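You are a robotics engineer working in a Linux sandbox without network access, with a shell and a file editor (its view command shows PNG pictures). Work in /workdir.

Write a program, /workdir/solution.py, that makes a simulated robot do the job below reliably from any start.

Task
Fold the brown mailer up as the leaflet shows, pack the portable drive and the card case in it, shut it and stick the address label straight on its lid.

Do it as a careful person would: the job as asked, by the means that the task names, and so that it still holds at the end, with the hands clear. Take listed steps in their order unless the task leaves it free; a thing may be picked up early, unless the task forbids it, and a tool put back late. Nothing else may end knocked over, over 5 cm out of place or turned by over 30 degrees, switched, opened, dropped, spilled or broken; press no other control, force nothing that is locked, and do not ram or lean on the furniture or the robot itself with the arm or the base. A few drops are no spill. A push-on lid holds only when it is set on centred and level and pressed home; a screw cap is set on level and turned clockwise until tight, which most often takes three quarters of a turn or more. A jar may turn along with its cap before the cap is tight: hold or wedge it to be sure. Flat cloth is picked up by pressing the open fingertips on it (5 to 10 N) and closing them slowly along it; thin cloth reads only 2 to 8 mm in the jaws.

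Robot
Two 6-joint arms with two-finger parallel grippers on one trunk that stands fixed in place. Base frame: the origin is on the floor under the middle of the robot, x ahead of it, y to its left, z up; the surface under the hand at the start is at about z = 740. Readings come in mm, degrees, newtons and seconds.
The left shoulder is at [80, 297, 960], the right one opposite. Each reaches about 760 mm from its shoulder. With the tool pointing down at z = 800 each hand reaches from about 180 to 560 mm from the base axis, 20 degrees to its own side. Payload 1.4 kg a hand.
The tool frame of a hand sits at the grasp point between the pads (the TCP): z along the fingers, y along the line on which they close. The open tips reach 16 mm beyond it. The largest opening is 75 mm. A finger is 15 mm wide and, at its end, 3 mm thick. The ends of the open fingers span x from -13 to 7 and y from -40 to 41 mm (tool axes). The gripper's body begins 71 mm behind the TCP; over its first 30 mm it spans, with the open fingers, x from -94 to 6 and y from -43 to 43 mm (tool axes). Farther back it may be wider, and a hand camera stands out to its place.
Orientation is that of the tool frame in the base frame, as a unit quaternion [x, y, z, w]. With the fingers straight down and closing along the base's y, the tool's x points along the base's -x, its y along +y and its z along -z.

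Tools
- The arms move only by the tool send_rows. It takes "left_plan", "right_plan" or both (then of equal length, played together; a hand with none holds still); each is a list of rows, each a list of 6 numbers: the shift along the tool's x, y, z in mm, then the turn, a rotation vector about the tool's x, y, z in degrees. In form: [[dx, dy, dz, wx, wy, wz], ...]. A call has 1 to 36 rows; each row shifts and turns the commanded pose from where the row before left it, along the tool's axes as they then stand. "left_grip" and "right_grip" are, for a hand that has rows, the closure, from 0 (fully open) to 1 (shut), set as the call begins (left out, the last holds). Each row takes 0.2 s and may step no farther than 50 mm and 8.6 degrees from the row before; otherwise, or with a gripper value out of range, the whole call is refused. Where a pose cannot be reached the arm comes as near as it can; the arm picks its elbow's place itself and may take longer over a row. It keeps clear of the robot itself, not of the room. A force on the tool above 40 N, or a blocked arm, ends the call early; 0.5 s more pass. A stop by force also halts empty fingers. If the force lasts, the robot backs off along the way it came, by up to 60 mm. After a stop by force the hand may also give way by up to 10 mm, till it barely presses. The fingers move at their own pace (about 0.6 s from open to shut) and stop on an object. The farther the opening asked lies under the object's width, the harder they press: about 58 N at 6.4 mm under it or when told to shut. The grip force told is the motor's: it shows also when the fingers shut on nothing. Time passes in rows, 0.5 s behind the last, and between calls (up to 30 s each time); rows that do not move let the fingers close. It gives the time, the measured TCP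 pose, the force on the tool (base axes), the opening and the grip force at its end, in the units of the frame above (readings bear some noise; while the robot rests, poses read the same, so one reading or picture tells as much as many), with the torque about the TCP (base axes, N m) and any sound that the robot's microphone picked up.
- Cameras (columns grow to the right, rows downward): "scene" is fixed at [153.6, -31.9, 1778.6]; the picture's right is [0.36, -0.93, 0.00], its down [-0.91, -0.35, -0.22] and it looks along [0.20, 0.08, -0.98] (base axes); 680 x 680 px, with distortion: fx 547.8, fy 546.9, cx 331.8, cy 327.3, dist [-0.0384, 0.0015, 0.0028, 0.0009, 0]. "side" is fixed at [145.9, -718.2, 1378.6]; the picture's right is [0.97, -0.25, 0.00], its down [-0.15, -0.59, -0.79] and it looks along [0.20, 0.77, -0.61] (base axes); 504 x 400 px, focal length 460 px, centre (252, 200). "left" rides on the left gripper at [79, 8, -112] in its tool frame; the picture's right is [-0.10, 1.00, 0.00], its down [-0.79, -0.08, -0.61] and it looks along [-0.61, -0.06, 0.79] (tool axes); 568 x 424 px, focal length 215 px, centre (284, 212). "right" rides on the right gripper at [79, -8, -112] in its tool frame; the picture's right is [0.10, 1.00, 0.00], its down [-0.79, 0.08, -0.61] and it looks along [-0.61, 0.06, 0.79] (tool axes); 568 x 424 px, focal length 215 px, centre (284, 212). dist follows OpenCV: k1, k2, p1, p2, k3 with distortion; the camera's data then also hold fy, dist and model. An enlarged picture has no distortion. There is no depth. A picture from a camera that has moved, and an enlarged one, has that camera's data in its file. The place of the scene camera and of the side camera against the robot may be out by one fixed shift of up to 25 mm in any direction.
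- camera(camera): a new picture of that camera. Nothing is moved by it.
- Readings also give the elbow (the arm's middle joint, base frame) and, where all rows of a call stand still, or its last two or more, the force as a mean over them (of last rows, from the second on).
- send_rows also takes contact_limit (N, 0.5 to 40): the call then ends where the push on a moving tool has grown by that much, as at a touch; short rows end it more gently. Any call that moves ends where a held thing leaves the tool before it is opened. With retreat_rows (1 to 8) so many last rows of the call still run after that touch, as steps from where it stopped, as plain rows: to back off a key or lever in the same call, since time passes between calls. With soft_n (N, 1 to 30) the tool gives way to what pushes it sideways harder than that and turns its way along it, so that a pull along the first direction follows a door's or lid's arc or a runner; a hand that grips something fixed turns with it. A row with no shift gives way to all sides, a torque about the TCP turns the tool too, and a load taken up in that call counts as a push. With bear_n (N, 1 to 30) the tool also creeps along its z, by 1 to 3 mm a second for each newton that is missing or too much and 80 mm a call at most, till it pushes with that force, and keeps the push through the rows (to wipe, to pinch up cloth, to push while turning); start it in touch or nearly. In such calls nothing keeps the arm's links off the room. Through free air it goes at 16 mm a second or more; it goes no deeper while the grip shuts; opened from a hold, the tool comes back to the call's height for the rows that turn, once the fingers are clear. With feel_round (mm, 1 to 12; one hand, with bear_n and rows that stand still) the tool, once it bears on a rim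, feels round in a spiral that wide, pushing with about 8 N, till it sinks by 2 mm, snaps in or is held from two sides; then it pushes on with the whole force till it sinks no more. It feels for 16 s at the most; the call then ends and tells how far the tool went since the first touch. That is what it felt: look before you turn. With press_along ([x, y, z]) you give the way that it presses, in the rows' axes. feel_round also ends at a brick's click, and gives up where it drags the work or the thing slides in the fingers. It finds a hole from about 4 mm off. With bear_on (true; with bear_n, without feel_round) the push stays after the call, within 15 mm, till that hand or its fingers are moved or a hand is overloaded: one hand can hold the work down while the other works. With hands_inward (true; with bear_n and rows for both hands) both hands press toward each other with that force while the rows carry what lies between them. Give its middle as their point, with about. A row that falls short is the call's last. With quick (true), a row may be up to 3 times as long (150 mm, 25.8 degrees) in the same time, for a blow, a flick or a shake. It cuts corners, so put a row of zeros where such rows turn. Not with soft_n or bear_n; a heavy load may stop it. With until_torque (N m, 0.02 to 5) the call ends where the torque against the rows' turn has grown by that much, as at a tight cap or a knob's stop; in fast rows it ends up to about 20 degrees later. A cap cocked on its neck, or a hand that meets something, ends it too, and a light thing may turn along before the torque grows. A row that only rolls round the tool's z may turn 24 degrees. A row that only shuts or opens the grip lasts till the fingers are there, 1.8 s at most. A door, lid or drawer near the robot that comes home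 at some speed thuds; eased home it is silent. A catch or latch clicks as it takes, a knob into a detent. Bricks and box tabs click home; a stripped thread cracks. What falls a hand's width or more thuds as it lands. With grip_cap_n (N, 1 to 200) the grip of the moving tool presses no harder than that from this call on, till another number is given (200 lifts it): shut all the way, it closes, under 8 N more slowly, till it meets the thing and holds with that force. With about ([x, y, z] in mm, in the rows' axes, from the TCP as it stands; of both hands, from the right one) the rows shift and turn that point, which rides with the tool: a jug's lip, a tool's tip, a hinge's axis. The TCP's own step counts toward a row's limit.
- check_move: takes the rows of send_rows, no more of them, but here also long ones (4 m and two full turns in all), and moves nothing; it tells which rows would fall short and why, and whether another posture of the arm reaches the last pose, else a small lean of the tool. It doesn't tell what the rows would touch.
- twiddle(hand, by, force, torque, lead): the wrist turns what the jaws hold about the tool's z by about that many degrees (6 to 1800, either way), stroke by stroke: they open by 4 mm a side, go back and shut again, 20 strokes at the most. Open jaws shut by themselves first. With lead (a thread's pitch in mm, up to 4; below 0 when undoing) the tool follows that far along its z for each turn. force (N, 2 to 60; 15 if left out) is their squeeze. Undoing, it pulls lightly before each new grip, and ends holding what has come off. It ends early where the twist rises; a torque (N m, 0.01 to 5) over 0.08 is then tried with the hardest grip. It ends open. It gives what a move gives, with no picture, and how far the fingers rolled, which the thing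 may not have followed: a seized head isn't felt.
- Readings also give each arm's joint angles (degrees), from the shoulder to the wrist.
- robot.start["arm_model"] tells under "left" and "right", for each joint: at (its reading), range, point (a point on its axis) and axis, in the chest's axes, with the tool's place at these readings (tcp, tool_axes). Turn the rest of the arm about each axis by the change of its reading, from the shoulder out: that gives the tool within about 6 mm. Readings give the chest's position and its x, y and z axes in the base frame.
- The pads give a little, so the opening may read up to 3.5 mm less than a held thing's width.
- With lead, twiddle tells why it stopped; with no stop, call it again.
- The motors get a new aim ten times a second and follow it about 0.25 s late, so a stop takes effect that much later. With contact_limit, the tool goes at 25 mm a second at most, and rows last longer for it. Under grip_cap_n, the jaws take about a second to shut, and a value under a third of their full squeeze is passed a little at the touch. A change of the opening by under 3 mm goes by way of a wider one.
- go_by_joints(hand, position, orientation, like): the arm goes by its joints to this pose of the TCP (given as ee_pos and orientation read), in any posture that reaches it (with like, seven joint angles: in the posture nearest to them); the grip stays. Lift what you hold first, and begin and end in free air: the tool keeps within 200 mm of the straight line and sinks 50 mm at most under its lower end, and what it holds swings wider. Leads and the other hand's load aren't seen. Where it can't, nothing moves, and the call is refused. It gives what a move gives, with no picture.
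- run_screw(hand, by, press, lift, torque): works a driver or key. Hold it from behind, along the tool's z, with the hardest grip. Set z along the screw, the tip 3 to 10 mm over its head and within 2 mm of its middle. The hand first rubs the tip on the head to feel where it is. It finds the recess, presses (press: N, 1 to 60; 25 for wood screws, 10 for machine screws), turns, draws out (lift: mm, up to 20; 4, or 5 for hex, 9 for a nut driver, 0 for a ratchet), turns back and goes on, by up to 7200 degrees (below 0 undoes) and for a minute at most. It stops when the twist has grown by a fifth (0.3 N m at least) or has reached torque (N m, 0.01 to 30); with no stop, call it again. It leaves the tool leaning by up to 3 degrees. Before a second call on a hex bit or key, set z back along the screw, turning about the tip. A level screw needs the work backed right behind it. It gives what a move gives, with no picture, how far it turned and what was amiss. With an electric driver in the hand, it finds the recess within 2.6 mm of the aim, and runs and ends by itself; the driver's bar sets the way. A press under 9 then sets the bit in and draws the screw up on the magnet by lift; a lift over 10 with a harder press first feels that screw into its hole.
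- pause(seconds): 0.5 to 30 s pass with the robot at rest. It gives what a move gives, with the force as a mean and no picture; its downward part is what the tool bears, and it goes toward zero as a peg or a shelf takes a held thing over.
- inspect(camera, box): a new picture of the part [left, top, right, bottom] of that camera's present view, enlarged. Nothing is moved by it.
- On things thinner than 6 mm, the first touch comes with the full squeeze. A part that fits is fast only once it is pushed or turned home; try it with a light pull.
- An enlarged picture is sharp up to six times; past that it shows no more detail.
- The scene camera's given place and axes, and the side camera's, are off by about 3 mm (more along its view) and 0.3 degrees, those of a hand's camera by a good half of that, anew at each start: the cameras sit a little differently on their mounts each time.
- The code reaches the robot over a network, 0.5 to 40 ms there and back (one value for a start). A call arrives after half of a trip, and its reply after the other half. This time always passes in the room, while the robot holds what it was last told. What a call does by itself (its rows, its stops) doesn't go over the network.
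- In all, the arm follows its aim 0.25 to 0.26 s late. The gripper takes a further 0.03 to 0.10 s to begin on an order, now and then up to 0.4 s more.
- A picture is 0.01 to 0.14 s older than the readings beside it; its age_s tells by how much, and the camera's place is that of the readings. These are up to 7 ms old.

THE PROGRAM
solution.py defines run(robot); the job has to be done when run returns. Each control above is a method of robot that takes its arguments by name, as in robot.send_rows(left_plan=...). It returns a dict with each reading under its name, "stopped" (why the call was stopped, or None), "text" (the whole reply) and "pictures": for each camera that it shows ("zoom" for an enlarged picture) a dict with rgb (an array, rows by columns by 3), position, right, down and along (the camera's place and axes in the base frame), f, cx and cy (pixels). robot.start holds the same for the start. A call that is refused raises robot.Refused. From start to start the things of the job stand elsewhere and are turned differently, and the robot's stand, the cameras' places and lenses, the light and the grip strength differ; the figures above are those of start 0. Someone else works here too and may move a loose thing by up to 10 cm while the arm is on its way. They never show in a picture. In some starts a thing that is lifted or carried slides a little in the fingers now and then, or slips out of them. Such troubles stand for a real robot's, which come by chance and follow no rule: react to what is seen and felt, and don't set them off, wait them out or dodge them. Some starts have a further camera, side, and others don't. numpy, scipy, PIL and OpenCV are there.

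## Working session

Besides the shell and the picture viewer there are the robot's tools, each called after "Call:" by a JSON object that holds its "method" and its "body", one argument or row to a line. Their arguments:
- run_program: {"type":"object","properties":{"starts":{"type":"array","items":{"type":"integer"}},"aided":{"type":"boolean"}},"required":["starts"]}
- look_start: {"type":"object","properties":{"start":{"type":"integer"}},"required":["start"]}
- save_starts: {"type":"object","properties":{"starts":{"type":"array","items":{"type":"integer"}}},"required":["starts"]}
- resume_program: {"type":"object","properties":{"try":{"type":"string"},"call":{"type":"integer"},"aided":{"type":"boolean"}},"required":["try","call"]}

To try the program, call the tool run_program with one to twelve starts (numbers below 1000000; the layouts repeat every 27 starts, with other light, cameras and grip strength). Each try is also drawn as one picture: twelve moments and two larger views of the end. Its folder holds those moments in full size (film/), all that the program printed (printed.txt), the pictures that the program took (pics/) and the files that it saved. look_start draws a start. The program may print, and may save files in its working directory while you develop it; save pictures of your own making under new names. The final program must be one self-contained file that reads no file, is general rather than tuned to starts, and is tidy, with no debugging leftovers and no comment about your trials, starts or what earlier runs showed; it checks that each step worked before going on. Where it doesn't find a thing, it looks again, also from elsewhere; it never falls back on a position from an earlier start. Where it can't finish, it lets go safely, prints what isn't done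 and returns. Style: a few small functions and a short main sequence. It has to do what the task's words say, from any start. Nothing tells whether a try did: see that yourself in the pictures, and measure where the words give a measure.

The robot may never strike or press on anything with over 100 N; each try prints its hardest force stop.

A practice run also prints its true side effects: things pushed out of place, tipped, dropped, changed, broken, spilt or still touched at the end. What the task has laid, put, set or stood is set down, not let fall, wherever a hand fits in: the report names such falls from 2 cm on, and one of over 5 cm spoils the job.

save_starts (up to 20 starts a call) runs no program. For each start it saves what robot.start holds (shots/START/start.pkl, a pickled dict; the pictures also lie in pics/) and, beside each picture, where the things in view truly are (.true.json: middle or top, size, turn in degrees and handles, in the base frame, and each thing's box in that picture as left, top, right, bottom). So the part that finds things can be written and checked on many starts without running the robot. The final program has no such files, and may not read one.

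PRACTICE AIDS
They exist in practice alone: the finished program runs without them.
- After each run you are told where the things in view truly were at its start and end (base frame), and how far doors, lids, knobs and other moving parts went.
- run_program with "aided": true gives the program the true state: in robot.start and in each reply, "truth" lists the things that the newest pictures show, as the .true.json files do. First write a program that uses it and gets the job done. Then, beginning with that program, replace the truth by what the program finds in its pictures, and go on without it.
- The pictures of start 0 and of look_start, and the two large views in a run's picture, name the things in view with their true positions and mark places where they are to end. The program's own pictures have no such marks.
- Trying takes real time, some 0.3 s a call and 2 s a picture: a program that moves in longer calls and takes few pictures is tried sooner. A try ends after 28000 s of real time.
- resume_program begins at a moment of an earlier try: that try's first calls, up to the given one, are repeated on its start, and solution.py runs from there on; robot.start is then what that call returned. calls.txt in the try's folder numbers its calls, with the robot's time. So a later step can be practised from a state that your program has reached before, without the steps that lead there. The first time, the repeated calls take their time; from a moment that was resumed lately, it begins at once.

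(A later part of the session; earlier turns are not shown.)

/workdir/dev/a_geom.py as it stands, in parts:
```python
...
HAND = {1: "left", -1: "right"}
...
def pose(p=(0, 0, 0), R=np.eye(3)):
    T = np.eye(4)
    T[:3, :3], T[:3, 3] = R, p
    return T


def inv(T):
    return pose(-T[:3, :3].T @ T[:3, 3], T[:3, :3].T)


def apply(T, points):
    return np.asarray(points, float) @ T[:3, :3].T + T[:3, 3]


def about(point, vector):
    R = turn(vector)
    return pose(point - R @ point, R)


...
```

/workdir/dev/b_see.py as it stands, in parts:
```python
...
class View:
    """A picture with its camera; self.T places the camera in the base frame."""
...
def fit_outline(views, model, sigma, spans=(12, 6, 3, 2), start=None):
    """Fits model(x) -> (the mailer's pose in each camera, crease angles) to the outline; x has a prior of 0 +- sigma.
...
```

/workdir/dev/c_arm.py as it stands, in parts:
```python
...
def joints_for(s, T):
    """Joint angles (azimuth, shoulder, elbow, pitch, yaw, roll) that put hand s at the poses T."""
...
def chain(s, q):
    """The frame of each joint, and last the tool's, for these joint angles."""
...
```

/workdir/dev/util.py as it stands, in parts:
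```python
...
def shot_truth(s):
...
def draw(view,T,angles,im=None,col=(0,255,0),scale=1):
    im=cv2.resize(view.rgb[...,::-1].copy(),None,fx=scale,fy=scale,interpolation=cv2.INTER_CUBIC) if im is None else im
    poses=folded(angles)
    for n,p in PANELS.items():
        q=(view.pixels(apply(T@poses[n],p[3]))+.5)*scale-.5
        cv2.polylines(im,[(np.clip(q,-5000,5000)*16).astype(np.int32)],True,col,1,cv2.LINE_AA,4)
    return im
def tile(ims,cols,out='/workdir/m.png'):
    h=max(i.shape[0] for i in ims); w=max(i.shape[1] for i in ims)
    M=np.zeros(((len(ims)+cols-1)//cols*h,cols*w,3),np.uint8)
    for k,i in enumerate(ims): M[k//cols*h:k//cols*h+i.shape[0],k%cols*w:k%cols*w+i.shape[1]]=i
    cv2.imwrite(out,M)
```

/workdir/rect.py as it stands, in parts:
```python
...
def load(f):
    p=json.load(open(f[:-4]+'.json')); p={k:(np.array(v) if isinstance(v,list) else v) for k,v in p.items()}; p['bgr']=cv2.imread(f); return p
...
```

```bash
cd /workdir && cat >> dev/b_see.py <<'EOF'
EOF
cat > t.py <<'EOF'
for f in ('a_geom','b_see','c_arm','util'): exec(open(f'/workdir/dev/{f}.py').read())
out={}
for n in (10,15):
    B,_=shot_truth(n); log=pickle.load(open(f'runs/017_start{n}/log.pkl','rb')); ims=[]; res=[]
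    for s,r,c in log:
        h=HAND[s]; T=pose(r[h+'_ee_pos'],Rotation.from_quat(r[h+'_orientation']).as_matrix()); v=View(r['pictures'][h])
        v.clear[170:]=0; v.clear[170:270,:110]=1; v.clear[170:270,450:]=1
        model=lambda x:([inv(pose(x[:3])@about(T[:3,3],x[3:])@v.T)@B],{})
        x,C,q=fit_outline([v],model,[8,8,8,4,4,4],(24,16,8,4,3,2))
        J=joints_for(s,T[None])[0]
        print(h[0],T[:3,3].round(),J.round(),x,np.sqrt(np.diag(C)).max().round(1),round(q,2),'tool',T[:3,:3].T@x[3:])
        res.append((s,T,J,x,C,q))
        ims.append(cv2.resize(draw(v,model(x)[0][0],{}),None,fx=.5,fy=.5,interpolation=cv2.INTER_AREA))
    out[n]=res
    tile(ims,7)
pickle.dump(out,open('cal.pkl','wb'))
EOF
python3 t.py
```

```text
r [ 472. -158.  860.] [ 34.  31. 102.  34.  26. -93.] [-1.8  3.9  3.5 -0.  -2.   0.1] 1.9 1.0 tool [1.6 1.2 0.4]
r [ 427. -103.  899.] [ 39.  55.  49.  88.  18. -40.] [-1.2  3.1 -2.5  0.8 -2.2  0.2] 2.4 0.96 tool [ 2.  -1.1  0.6]
r [ 423. -104.  906.] [ 39.  53.  50.  88.  18. -40.] [-1.1  3.5 -2.9  0.7 -2.2  0.2] 2.5 0.96 tool [ 2.  -1.   0.6]
r [ 421. -103.  910.] [ 40.  53.  51.  88.  18. -40.] [-1.4  3.5 -2.9  0.7 -2.2  0.3] 2.5 0.96 tool [ 2.  -1.   0.6]
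r [ 421. -104.  912.] [ 40.  52.  52.  88.  18. -40.] [-1.3  3.6 -2.9  0.7 -2.2  0.2] 2.6 0.97 tool [ 2.  -1.   0.6]
r [ 421. -104.  916.] [ 40.  51.  51.  88.  18. -40.] [-1.4  3.6 -2.6  0.7 -2.2  0.2] 2.6 0.97 tool [ 2.  -1.   0.6]
r [ 420. -103.  918.] [ 40.  51.  52.  88.  18. -40.] [-1.4  3.5 -2.6  0.8 -2.3  0.2] 2.7 0.97 tool [ 2.  -1.1  0.6]
r [ 418. -102.  919.] [ 40.  50.  52.  88.  18. -40.] [-1.3  3.5 -2.8  0.7 -2.2  0.3] 2.6 0.97 tool [ 2.  -1.   0.6]
r [ 416. -100.  923.] [ 40.  50.  52.  88.  18. -39.] [-1.   3.3 -2.7  0.8 -2.1  0.2] 2.7 0.96 tool [ 1.9 -1.   0.6]
r [ 414. -101.  926.] [ 40.  49.  53.  88.  18. -40.] [-1.1  3.3 -3.1  0.7 -2.1  0.2] 2.8 0.96 tool [ 1.8 -1.   0.6]
r [ 407. -102.  935.] [ 41.  46.  56.  88.  18. -39.] [-0.8  3.5 -2.2  0.9 -2.1  0.2] 3.0 0.96 tool [ 1.8 -1.1  0.6]
r [ 401. -103.  942.] [ 41.  44.  57.  88.  18. -39.] [-0.9  3.2 -2.5  0.9 -2.1  0.2] 3.3 0.96 tool [ 1.9 -1.2  0.6]
r [ 402. -102.  945.] [ 41.  44.  57.  88.  18. -39.] [-0.7  3.1 -1.9  0.9 -2.1  0.2] 3.4 0.96 tool [ 1.8 -1.2  0.6]
r [ 401. -103.  946.] [ 41.  44.  57.  88.  18. -39.] [-1.   3.6 -2.3  0.8 -2.   0.3] 3.4 0.96 tool [ 1.8 -1.1  0.5]
r [ 400. -103.  948.] [ 41.  43.  57.  88.  18. -39.] [-0.9  3.2 -2.   0.9 -2.   0.2] 3.4 0.97 tool [ 1.8 -1.2  0.6]
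r [ 396. -102.  951.] [ 42.  42.  59.  88.  18. -39.] [-0.2  3.1 -1.9  0.9 -1.8  0.1] 3.5 0.97 tool [ 1.6 -1.1  0.6]
r [ 389. -100.  956.] [ 43.  41.  60.  88.  18. -38.] [-0.1  3.5 -1.8  0.9 -1.9  0.2] 3.6 0.96 tool [ 1.7 -1.1  0.5]
r [413. -48. 887.] [ 39.  44.  65.  71.  -4. -60.] [-0.4  2.6 -1.7  0.5 -2.   0.3] 3.6 0.98 tool [ 2.  -0.2 -0.5]
r [417. -62. 959.] [ 37.  44.  49.  87.  -5. -61.] [-2.3  3.7 -2.4  0.3 -2.2  0.6] 3.9 0.95 tool [ 2.2  0.  -0.7]
r [418. -69. 966.] [ 36.  42.  49.  88.  -4. -62.] [-2.8  4.1 -1.8  0.3 -2.2  0.5] 3.8 0.95 tool [ 2.2  0.  -0.7]
r [415. -72. 969.] [ 36.  41.  50.  88.  -4. -62.] [-1.9  4.1 -1.7  0.3 -2.1  0.6] 3.6 0.94 tool [ 2.1  0.1 -0.7]
r [414. -72. 972.] [ 36.  40.  51.  88.  -4. -62.] [-2.1  4.1 -1.6  0.2 -2.1  0.5] 3.5 0.94 tool [ 2.1  0.1 -0.7]
l [317. 126. 860.] [-37.  21. 108.  54.   6.  56.] [ 3.3  7.6 -1.7  2.4  1.2  2. ] 2.8 1.0 tool [ 1.2  2.1 -2.3]
l [297.  96. 844.] [-42.  31.  98.  58.   3.  17.] [ 3.4  7.4 -1.1  2.9 -0.4  2.2] 5.0 0.96 tool [-1.6  2.1 -2.5]
l [361. 202. 886.] [-36.  33.  95.  68. -26.  36.] [0. 0. 0. 0. 0. 0.] 8.0 0.0 tool [0. 0. 0.]
l [317. 172. 873.] [-52.  18. 122.  45. -35.  49.] [ 2.5  4.1  1.   2.2 -0.7  2. ] 7.2 0.98 tool [ 0.6  2.8 -1. ]
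l [341.  53. 881.] [-30.  41.  76.  71.  19. -25.] [ 1.   5.7 -0.7  3.   0.4  1.7] 3.9 0.97 tool [-2.4  0.1 -2.5]
l [366. 148. 890.] [-26.  33.  84.  74.  13.  56.] [ 1.   4.3 -0.9  2.5  1.1  2.1] 3.4 0.98 tool [ 0.5  2.  -2.8]
l [285.   7. 880.] [-67.  36.  86.  62. -26.  28.] [ 7.4  8.9 -3.4  2.3 -0.9  1.9] 3.6 0.98 tool [-0.3  2.9 -1.1]
l [325. 222. 847.] [-13.   4. 131.  35.  18.  59.] [-1.   3.9 -2.9  2.2  2.   2.1] 7.0 1.0 tool [ 0.5  2.6 -2.5]
l [431.  -4. 896.] [-53.  47.  67.  57. -32.  47.] [ 3.5  9.4 -3.6  1.6  0.1  1.8] 2.0 0.99 tool [ 0.7  2.2 -0.7]
l [472. 189. 813.] [-20.  46.  77.  61.   4.  88.] [ 0.3  3.3 -2.6  1.8  1.2  2.4] 6.5 0.97 tool [ 1.5  1.1 -2.6]
l [361. -20. 835.] [-38.  28. 110.  20.   8. -84.] [ 3.6  8.4 -7.5  2.8  2.4  2.1] 2.3 0.95 tool [-3.5 -1.2 -2.2]
l [331.  92. 869.] [-49.  25. 102.  49. -23.   1.] [ 3.9  7.9 -1.5  2.6  0.5  2.1] 3.9 0.99 tool [-1.4  3.  -0.9]
l [451.  54. 831.] [-38.  47.  72.  59.  -0.  85.] [ 0.8  7.6 -2.3  2.4  1.   2.1] 1.0 0.95 tool [ 2.2  1.5 -2. ]
l [379.  17. 833.] [-50.  47.  75.  55. -25.  -8.] [ 5.   9.6 -1.7  2.3  0.5  2.1] 1.6 0.93 tool [-1.6  2.6 -0.9]
l [435. 219. 896.] [-26.  35.  84.  66. -21.  56.] [0. 0. 0. 0. 0. 0.] 8.0 0.0 tool [0. 0. 0.]
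l [356. 105. 846.] [-35.  38.  86.  65.   8.  54.] [ 3.2  6.7 -0.8  2.6  0.9  1.8] 2.5 0.99 tool [ 0.8  2.1 -2.3]
l [390. 139. 848.] [-38.  37.  90.  65. -12.  85.] [3.6 6.1 0.2 2.4 0.3 1.9] 4.5 0.94 tool [ 2.   1.5 -1.8]
l [360.  15. 815.] [-57.  48.  81.  50. -35.   2.] [ 6.6  9.5 -1.2  2.3 -0.   2. ] 1.5 0.97 tool [-1.2  2.7 -0.5]
l [385. 147. 883.] [-31.  35.  82.  73.   2.  65.] [ 1.4  4.8 -0.3  3.1  0.4  2.4] 3.3 0.99 tool [ 0.8  2.6 -2.8]
l [284.  65. 847.] [-54.  21. 111.  42.  -9.  23.] [ 4.7  9.9 -3.2  2.7  0.4  2.2] 2.5 0.98 tool [-0.3  3.  -1.6]
l [286.  88. 860.] [-62.  13. 126.  28. -31.  26.] [ 6.2  9.4 -3.9  2.7 -0.2  2.2] 3.0 0.98 tool [-0.4  3.5 -0.4]
l [372. 220. 826.] [-20.  34.  98.  58.   0.  54.] [0. 0. 0. 0. 0. 0.] 8.0 0.0 tool [0. 0. 0.]
r [ 472. -158.  860.] [ 34.  32. 102.  35.  26. -93.] [-1.3  4.3  1.5  0.5 -0.5  1.5] 2.5 1.0 tool [ 1.3 -0.3 -1. ]
r [ 426. -102.  899.] [ 39.  54.  50.  87.  18. -40.] [-1.6  2.9 -3.3  0.9 -1.2  1.1] 2.5 0.97 tool [ 1.4 -1.2 -0.5]
r [ 422. -103.  908.] [ 40.  53.  51.  88.  18. -40.] [-1.5  3.3 -3.5  1.  -1.1  1.1] 2.7 0.97 tool [ 1.3 -1.2 -0.6]
r [ 420. -103.  911.] [ 40.  52.  51.  88.  18. -40.] [-1.7  3.1 -3.5  0.9 -1.1  1.1] 2.7 0.97 tool [ 1.3 -1.2 -0.6]
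r [ 419. -102.  912.] [ 40.  52.  52.  88.  18. -40.] [-1.8  3.2 -3.4  1.  -1.2  1.1] 2.8 0.97 tool [ 1.4 -1.3 -0.6]
r [ 419. -103.  916.] [ 40.  51.  52.  88.  18. -40.] [-1.8  3.4 -3.2  1.  -1.2  1.2] 2.8 0.97 tool [ 1.4 -1.3 -0.6]
r [ 419. -103.  917.] [ 40.  51.  52.  88.  18. -40.] [-1.8  3.3 -3.3  1.  -1.2  1.1] 2.9 0.97 tool [ 1.3 -1.3 -0.6]
r [ 417. -101.  920.] [ 40.  50.  52.  88.  18. -40.] [-1.5  3.1 -3.3  1.  -1.2  1.1] 2.8 0.97 tool [ 1.3 -1.3 -0.5]
r [ 414. -100.  922.] [ 41.  50.  53.  88.  18. -40.] [-1.5  3.1 -3.3  1.  -1.1  1.1] 2.9 0.97 tool [ 1.2 -1.3 -0.6]
r [ 413. -101.  926.] [ 41.  49.  54.  88.  18. -39.] [-1.6  3.2 -3.3  1.  -1.   1.1] 2.9 0.97 tool [ 1.2 -1.2 -0.6]
r [ 406. -101.  935.] [ 41.  46.  56.  88.  18. -39.] [-1.5  3.1 -3.   1.1 -1.1  1.1] 3.2 0.97 tool [ 1.2 -1.3 -0.6]
r [ 400. -102.  943.] [ 42.  44.  57.  88.  18. -39.] [-1.3  2.7 -3.2  1.1 -1.1  1.1] 3.5 0.97 tool [ 1.2 -1.4 -0.5]
r [ 400. -102.  943.] [ 42.  44.  57.  88.  18. -39.] [-1.2  2.7 -3.   1.1 -0.9  1. ] 3.5 0.97 tool [ 1.  -1.3 -0.5]
r [ 400. -102.  946.] [ 42.  44.  57.  88.  18. -39.] [-1.5  3.4 -2.6  1.2 -1.   1.1] 3.6 0.97 tool [ 1.1 -1.4 -0.6]
r [ 399. -103.  948.] [ 42.  44.  58.  88.  18. -39.] [-1.4  2.9 -2.8  1.2 -1.   1.1] 3.7 0.97 tool [ 1.1 -1.4 -0.6]
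r [ 392. -101.  954.] [ 42.  41.  59.  88.  18. -39.] [-1.   3.  -3.   1.1 -0.9  1.1] 3.8 0.96 tool [ 1.  -1.4 -0.6]
r [ 393. -102.  956.] [ 42.  41.  59.  88.  18. -39.] [-1.3  3.5 -2.6  1.2 -0.9  1.2] 3.9 0.97 tool [ 1.  -1.5 -0.7]
r [417. -70. 962.] [ 37.  43.  50.  88.  -1. -59.] [-1.8  4.3 -1.7  0.8 -1.4  1.5] 3.0 0.97 tool [ 1.4 -0.6 -1.5]
r [416. -70. 963.] [ 37.  43.  50.  88.  -1. -59.] [-1.6  4.1 -1.9  0.8 -1.2  1.4] 3.0 0.98 tool [ 1.2 -0.7 -1.5]
r [409. -70. 971.] [ 38.  40.  52.  88.  -1. -58.] [-1.2  3.2 -1.8  0.8 -1.3  1.3] 3.0 0.98 tool [ 1.4 -0.6 -1.3]
r [408. -78. 977.] [ 37.  39.  53.  88.  -1. -59.] [-2.1  4.4 -1.7  0.9 -1.2  1.5] 3.1 0.98 tool [ 1.2 -0.8 -1.6]
r [406. -79. 981.] [ 37.  38.  53.  88.  -1. -59.] [-1.7  4.3 -1.6  0.9 -1.2  1.5] 3.1 0.98 tool [ 1.3 -0.7 -1.5]
l [300.  81. 861.] [-38.  28.  98.  56.   7.  -7.] [-0.8  5.9 -0.6  2.   1.1 -0.6] 4.7 1.0 tool [-1.2  2.   0.3]
l [338. 215. 897.] [-47.  17. 125.  42. -47.  47.] [0. 0. 0. 0. 0. 0.] 8.0 0.0 tool [0. 0. 0.]
l [314. 127. 859.] [-38.  20. 109.  53.   6.  55.] [ 1.   7.6 -3.1  1.5  2.  -0.7] 3.0 0.99 tool [2.1 1.5 0.4]
l [297.  94. 840.] [-42.  32.  98.  57.   3.  17.] [ 3.   8.3 -1.8  1.8  1.8 -0.1] 3.1 1.0 tool [ 0.6  2.5 -0. ]
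l [359. 199. 888.] [-36.  33.  94.  69. -26.  36.] [0. 0. 0. 0. 0. 0.] 8.0 0.0 tool [0. 0. 0.]
l [318. 170. 874.] [-52.  19. 121.  46. -35.  49.] [ 2.1  6.6 -0.5  3.   2.4  0. ] 7.1 0.98 tool [2.4 2.1 2.2]
l [340.  52. 883.] [-30.  41.  76.  71.  19. -25.] [-0.   3.2  1.9  1.1  1.2 -0.6] 4.3 0.97 tool [-1.1  1.4  0. ]
l [367. 148. 890.] [-26.  33.  84.  74.  13.  56.] [ 0.6  4.3 -0.2  0.7  1.8 -0.1] 2.6 0.99 tool [ 1.7  1.  -0.3]
l [288.   5. 881.] [-66.  37.  85.  62. -26.  28.] [ 6.1 11.3 -6.   3.6  1.4 -0.5] 3.0 0.99 tool [1.3 2.9 2.1]
l [271.  54. 895.] [-62.  34.  87.  74. -17.  37.] [ 4.9  9.5 -3.9  2.8  1.4 -0.3] 2.2 0.97 tool [1.7 2.4 1.2]
l [325. 221. 846.] [-13.   4. 131.  34.  18.  59.] [-2.2  2.1 -3.5  1.2  1.9 -0.4] 5.3 1.0 tool [ 1.6  1.7 -0.2]
l [431.  -3. 896.] [-53.  47.  66.  57. -32.  47.] [ 2.9  9.3 -7.6  3.5  2.2 -0.7] 2.4 0.93 tool [2.1 2.3 2.8]
l [474. 190. 812.] [-19.  47.  77.  61.   4.  88.] [-1.5  4.3 -2.6  0.8  1.4  0.1] 3.5 0.97 tool [ 1.6  0.3 -0.2]
l [363. -21. 833.] [-38.  28. 110.  20.   8. -85.] [ 1.8  8.2 -7.4  2.4  2.2 -0.9] 1.9 0.97 tool [-3.3  0.2  0.5]
l [334.  92. 865.] [-48.  26. 102.  48. -23.   1.] [ 2.  10.3 -3.4  2.5  2.8 -0.4] 2.7 0.98 tool [0.5 3.3 1.9]
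l [449.  53. 830.] [-38.  47.  73.  58.  -0.  85.] [ 2.3  9.8 -3.9  1.6  2.3 -0.7] 0.9 0.97 tool [2.8 0.1 0.7]
l [380.  19. 833.] [-50.  47.  74.  56. -25.  -7.] [ 0.9  9.2 -5.3  3.2  2.4 -0.4] 3.0 0.95 tool [-0.6  3.4  2.1]
l [437. 216. 894.] [-27.  37.  82.  67. -21.  55.] [0. 0. 0. 0. 0. 0.] 8.0 0.0 tool [0. 0. 0.]
l [358. 106. 845.] [-35.  38.  86.  65.   8.  54.] [ 1.4  6.6 -1.4  1.4  1.9 -0.6] 2.5 0.97 tool [1.8 1.5 0.3]
l [391. 138. 848.] [-38.  37.  90.  65. -12.  85.] [ 3.   5.4 -0.8  2.6  2.2  0. ] 5.1 0.99 tool [3.2 0.9 0.5]
l [361.  17. 814.] [-57.  48.  81.  50. -34.   2.] [ 3.8 11.4 -4.8  3.3  2.2 -0.3] 2.2 0.94 tool [0.1 3.1 2.5]
l [385. 149. 882.] [-30.  35.  83.  72.   2.  65.] [ 0.4  4.9 -0.8  1.4  1.9 -0. ] 2.4 0.98 tool [ 2.   1.2 -0.1]
```

View /workdir/m.png

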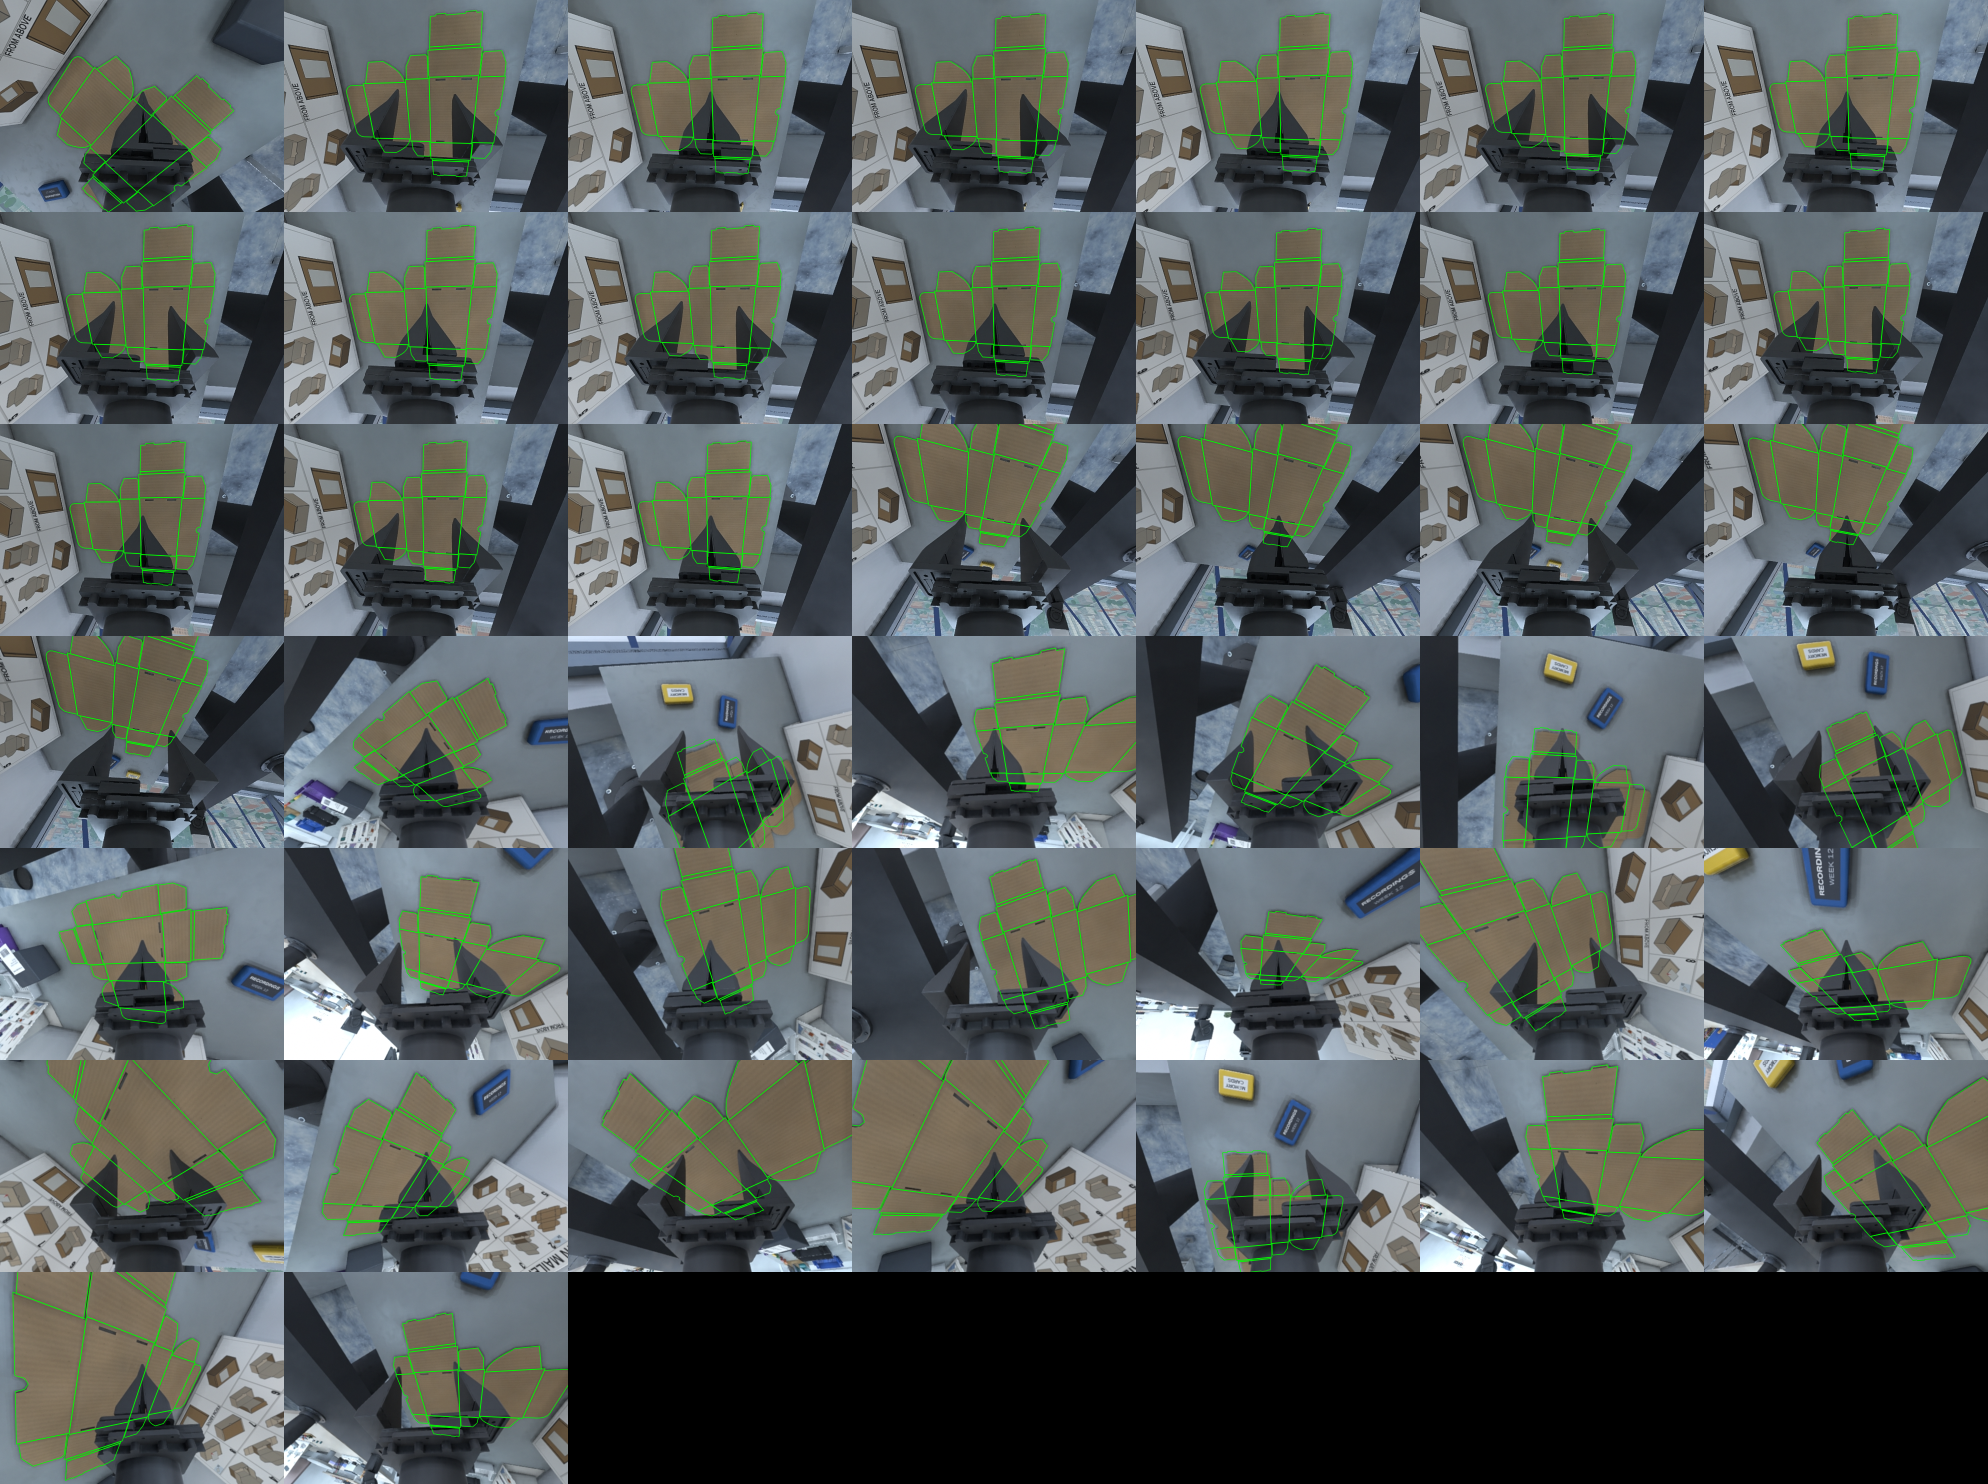

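```bash
cd /workdir && cat > t.py <<'EOF'
for f in ('a_geom','b_see','c_arm','util'): exec(open(f'/workdir/dev/{f}.py').read())
out=pickle.load(open('cal.pkl','rb'))
def feats(s,q):
    F=chain(s,q); T=F[-1]; p=T[:3,3]; ax=[2,1,1,1,0,2]; cols={}
    tw=[]
    for i,a in enumerate(ax):
        w=F[i][:3,a]; tw.append(np.r_[np.cross(w,p-F[i][:3,3])*np.pi/180,w])
    cols['off']=(np.array(tw),1.5)
    masses=[(2,F[2][:3,3]*.5+F[1][:3,3]*.5,0.6),(3,F[3][:3,3],1.0),(5,apply(F[5],[-10,0,40]),1.0)]
    tq=[sum(m*9.8*np.cross(c-F[i][:3,3],-Z)@F[i][:3,ax[i]]/1000 for k,c,m in masses if k>=i) for i in range(6)]
    cols['sag']=(np.array([tw[i]*tq[i] for i in range(1,6)]),0.5)
    cols['sign']=(np.array([tw[i]*np.tanh(tq[i]/0.1) for i in range(3,6)]),0.5)
    cols['gain']=(np.array([tw[i]*(q[i]-[-40*s,30,90,60,0,0][i])/57 for i in range(6)]),1.0)
    cols['mount']=(np.array([np.r_[T[:3,i],0,0,0] for i in range(3)]),2.0)
    cols['mrot']=(np.array([np.r_[np.cross(T[:3,i],T[:3,:3]@[-79,0,112])*np.pi/180,T[:3,i]] for i in range(3)]),0.3)
    cols['base']=(np.eye(6)[:3],3.0)
    cols['brot']=(np.array([np.r_[np.cross(e,p-F[0][:3,3])*np.pi/180,e] for e in (X,Y)]),0.5)
    cols['trot']=(np.array([np.r_[0,0,0,T[:3,i]] for i in range(3)]),2.0)
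    cols['wrot']=(np.eye(6)[3:],2.0)
    return cols
for n in (10,15):
  for s in (1,):
    R=[r for r in out[n] if r[0]==s and r[5]>0.8]
    for use in (['off','mount','mrot'],['off','mount','mrot','sag'],['off','mount','mrot','base'],['off','mount','mrot','gain'],['off','mount','mrot','sign'],['off','mount','mrot','trot'],['off','mount','mrot','trot','base'],['off','mount','mrot','wrot','base'],['off','mount','mrot','sag','base','brot'],['off','mount','mrot','sag','sign','base','brot','gain','trot']):
        A=[];b=[];raw=[]
        for _,T,J,x,C,q in R:
            f=feats(s,J); M=np.vstack([f[k][0] for k in use]).T; sig=np.concatenate([[f[k][1]]*len(f[k][0]) for k in use])
            L=np.linalg.inv(np.linalg.cholesky(C/16+np.diag([.5,.5,.5,.1,.1,.1])**2)); A.append(L@M); b.append(L@x); raw.append((M,x))
        A=np.vstack(A);b=np.concatenate(b)
        w=np.linalg.solve(A.T@A+np.diag(sig**-2),A.T@b)
        e=np.array([x-M@w for M,x in raw])
        print(n,use[3:],'chi',np.mean((A@w-b)**2).round(2),'rms',np.sqrt((e**2).mean(0)).round(2).tolist(),w)
EOF
python3 t.py
```

```text
10 [] chi 5.32 rms [1.05, 2.55, 1.69, 0.48, 0.53, 0.2] [ 1.   1.2 -1.1  2.1 -0.7 -1.  -2.   1.7 -0.4 -0.5  0.3 -0.1]
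10 ['sag'] chi 3.33 rms [0.92, 2.11, 1.52, 0.43, 0.45, 0.2] [ 0.9  1.7 -2.1  2.5 -0.9 -1.2 -1.6  1.1  2.  -0.3  0.2 -0.1 -0.1  0.1  1.7  0.1 -0. ]
10 ['base'] chi 2.56 rms [1.34, 1.37, 1.02, 0.43, 0.62, 0.2] [ 0.4 -0.   0.8  1.8 -0.7 -1.7 -1.2 -0.2 -3.  -0.7  0.2 -0.1  9.9 -2.2 -3.1]
10 ['gain'] chi 2.99 rms [1.0, 1.69, 1.59, 0.4, 0.47, 0.25] [ 0.8  1.7 -1.9  2.6 -1.  -1.1 -0.   0.9  0.6 -0.3 -0.  -0.1 -0.8 -0.7 -0.2 -1.2 -0.3 -0.2]
10 ['sign'] chi 3.53 rms [0.95, 2.03, 1.7, 0.44, 0.41, 0.2] [ 0.8  1.  -1.5  2.7 -0.9 -1.2 -1.9  1.5  3.1 -0.3  0.1 -0.1  0.5  0.1 -0.1]
10 ['trot'] chi 5.32 rms [1.06, 2.55, 1.68, 0.48, 0.53, 0.21] [ 1.   1.2 -1.1  2.1 -0.7  0.1 -1.3  1.7  0.1 -0.1 -0.  -0.1 -0.4  0.4 -1.1]
10 ['trot', 'base'] chi 2.55 rms [1.34, 1.36, 1.01, 0.43, 0.62, 0.2] [ 0.4 -0.   0.8  1.8 -0.6 -0.6 -0.6  0.2 -2.7 -0.  -0.1 -0.  -0.7  0.3 -1.1 10.  -2.1 -3.1]
10 ['wrot', 'base'] chi 1.89 rms [1.11, 1.1, 1.01, 0.33, 0.48, 0.17] [ 0.1 -0.1  0.5  2.2 -0.3 -1.6 -0.9  0.3 -2.2 -0.5  0.  -0.1  0.5 -0.6  0.4 11.   0.  -4.4]
10 ['sag', 'base', 'brot'] chi 1.14 rms [1.01, 1.0, 0.88, 0.32, 0.42, 0.17] [ 0.2  0.2 -0.3  2.3 -0.4 -1.9 -1.3  0.8 -0.  -0.2  0.1 -0.1  0.   0.1  1.2  0.3 -0.3  7.7 -0.5 -3.1  0.4 -0.7]
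10 ['sag', 'sign', 'base', 'brot', 'gain', 'trot'] chi 0.94 rms [1.02, 0.81, 0.87, 0.3, 0.4, 0.17] [ 0.1  1.1 -0.2  2.  -0.5 -0.6 -0.8  0.3  0.  -0.  -0.  -0.  -0.1  0.1  0.1  0.  -0.   0.1 -0.  -0.1  8.5 -1.  -2.7  0.4 -0.6 -0.1  0.2 -0.5 -0.8 -0.3 -0.1 -0.2  0.1 -1.3]
15 [] chi 6.58 rms [1.24, 2.64, 1.95, 0.57, 0.55, 0.27] [ 1.3  1.7 -1.9  2.9  0.7  1.8 -0.3 -0.4 -0.1 -0.4  0.3  0.1]
15 ['sag'] chi 5.32 rms [1.1, 2.5, 1.82, 0.55, 0.52, 0.27] [ 1.3  2.2 -2.9  3.2  0.6  1.7 -0.4 -0.9  1.5 -0.3  0.3  0.1 -0.1  0.2  1.3  0.2  0.6]
15 ['base'] chi 3.69 rms [1.51, 1.54, 1.54, 0.55, 0.64, 0.26] [ 0.9  0.4  0.6  2.   0.8  1.2  0.6 -2.5 -3.9 -0.6  0.2  0.2 10.4 -2.9 -2.6]
15 ['gain'] chi 4.9 rms [1.09, 2.15, 1.86, 0.55, 0.52, 0.33] [ 1.3  2.2 -2.5  3.2  0.5  1.8  1.  -1.2 -0.1 -0.3  0.1  0.1 -0.8 -0.6 -0.1 -0.8 -0.3 -0.2]
15 ['sign'] chi 5.36 rms [1.15, 2.36, 1.92, 0.51, 0.5, 0.26] [ 1.3  1.5 -2.1  3.2  0.5  1.7 -0.9 -0.7  2.2 -0.3  0.3  0.1  0.4  0.1  0.3]
15 ['trot'] chi 6.58 rms [1.24, 2.64, 1.95, 0.57, 0.55, 0.27] [ 1.3  1.7 -1.9  2.9  0.7  0.9  0.2  0.8  0.3 -0.   0.  -0.  -0.4  0.3  1. ]
15 ['trot', 'base'] chi 3.68 rms [1.52, 1.54, 1.53, 0.55, 0.64, 0.26] [ 0.9  0.4  0.6  2.   0.8  0.3  1.1 -0.8 -3.6  0.  -0.1  0.  -0.7  0.3  1.1 10.5 -3.  -2.6]
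15 ['wrot', 'base'] chi 2.41 rms [1.14, 1.16, 1.55, 0.41, 0.43, 0.22] [ 0.6  0.2  0.5  2.3  1.3  1.3  1.2 -1.7 -3.5 -0.3 -0.   0.1  0.8 -0.8  0.3 11.7 -1.2 -4.1]
15 ['sag', 'base', 'brot'] chi 1.32 rms [1.06, 1.02, 1.0, 0.38, 0.38, 0.23] [ 0.6  0.5 -0.2  2.5  1.2  1.   0.9 -1.2 -1.5 -0.1  0.   0.1  0.   0.1  1.1  0.6  0.2  9.4 -1.5 -4.1  0.6 -1.1]
15 ['sag', 'sign', 'base', 'brot', 'gain', 'trot'] chi 1.08 rms [1.0, 0.92, 1.0, 0.37, 0.36, 0.2] [ 0.5  1.5  0.5  1.9  1.1  0.2  1.1 -0.6 -0.8  0.   0.   0.  -0.1  0.1  0.4  0.1  0.   0.1 -0.2  0.1 10.9 -2.5 -2.3  0.5 -1.2  0.2  0.2 -0.6 -0.6 -0.9 -0.  -0.1  0.2  0.8]
```

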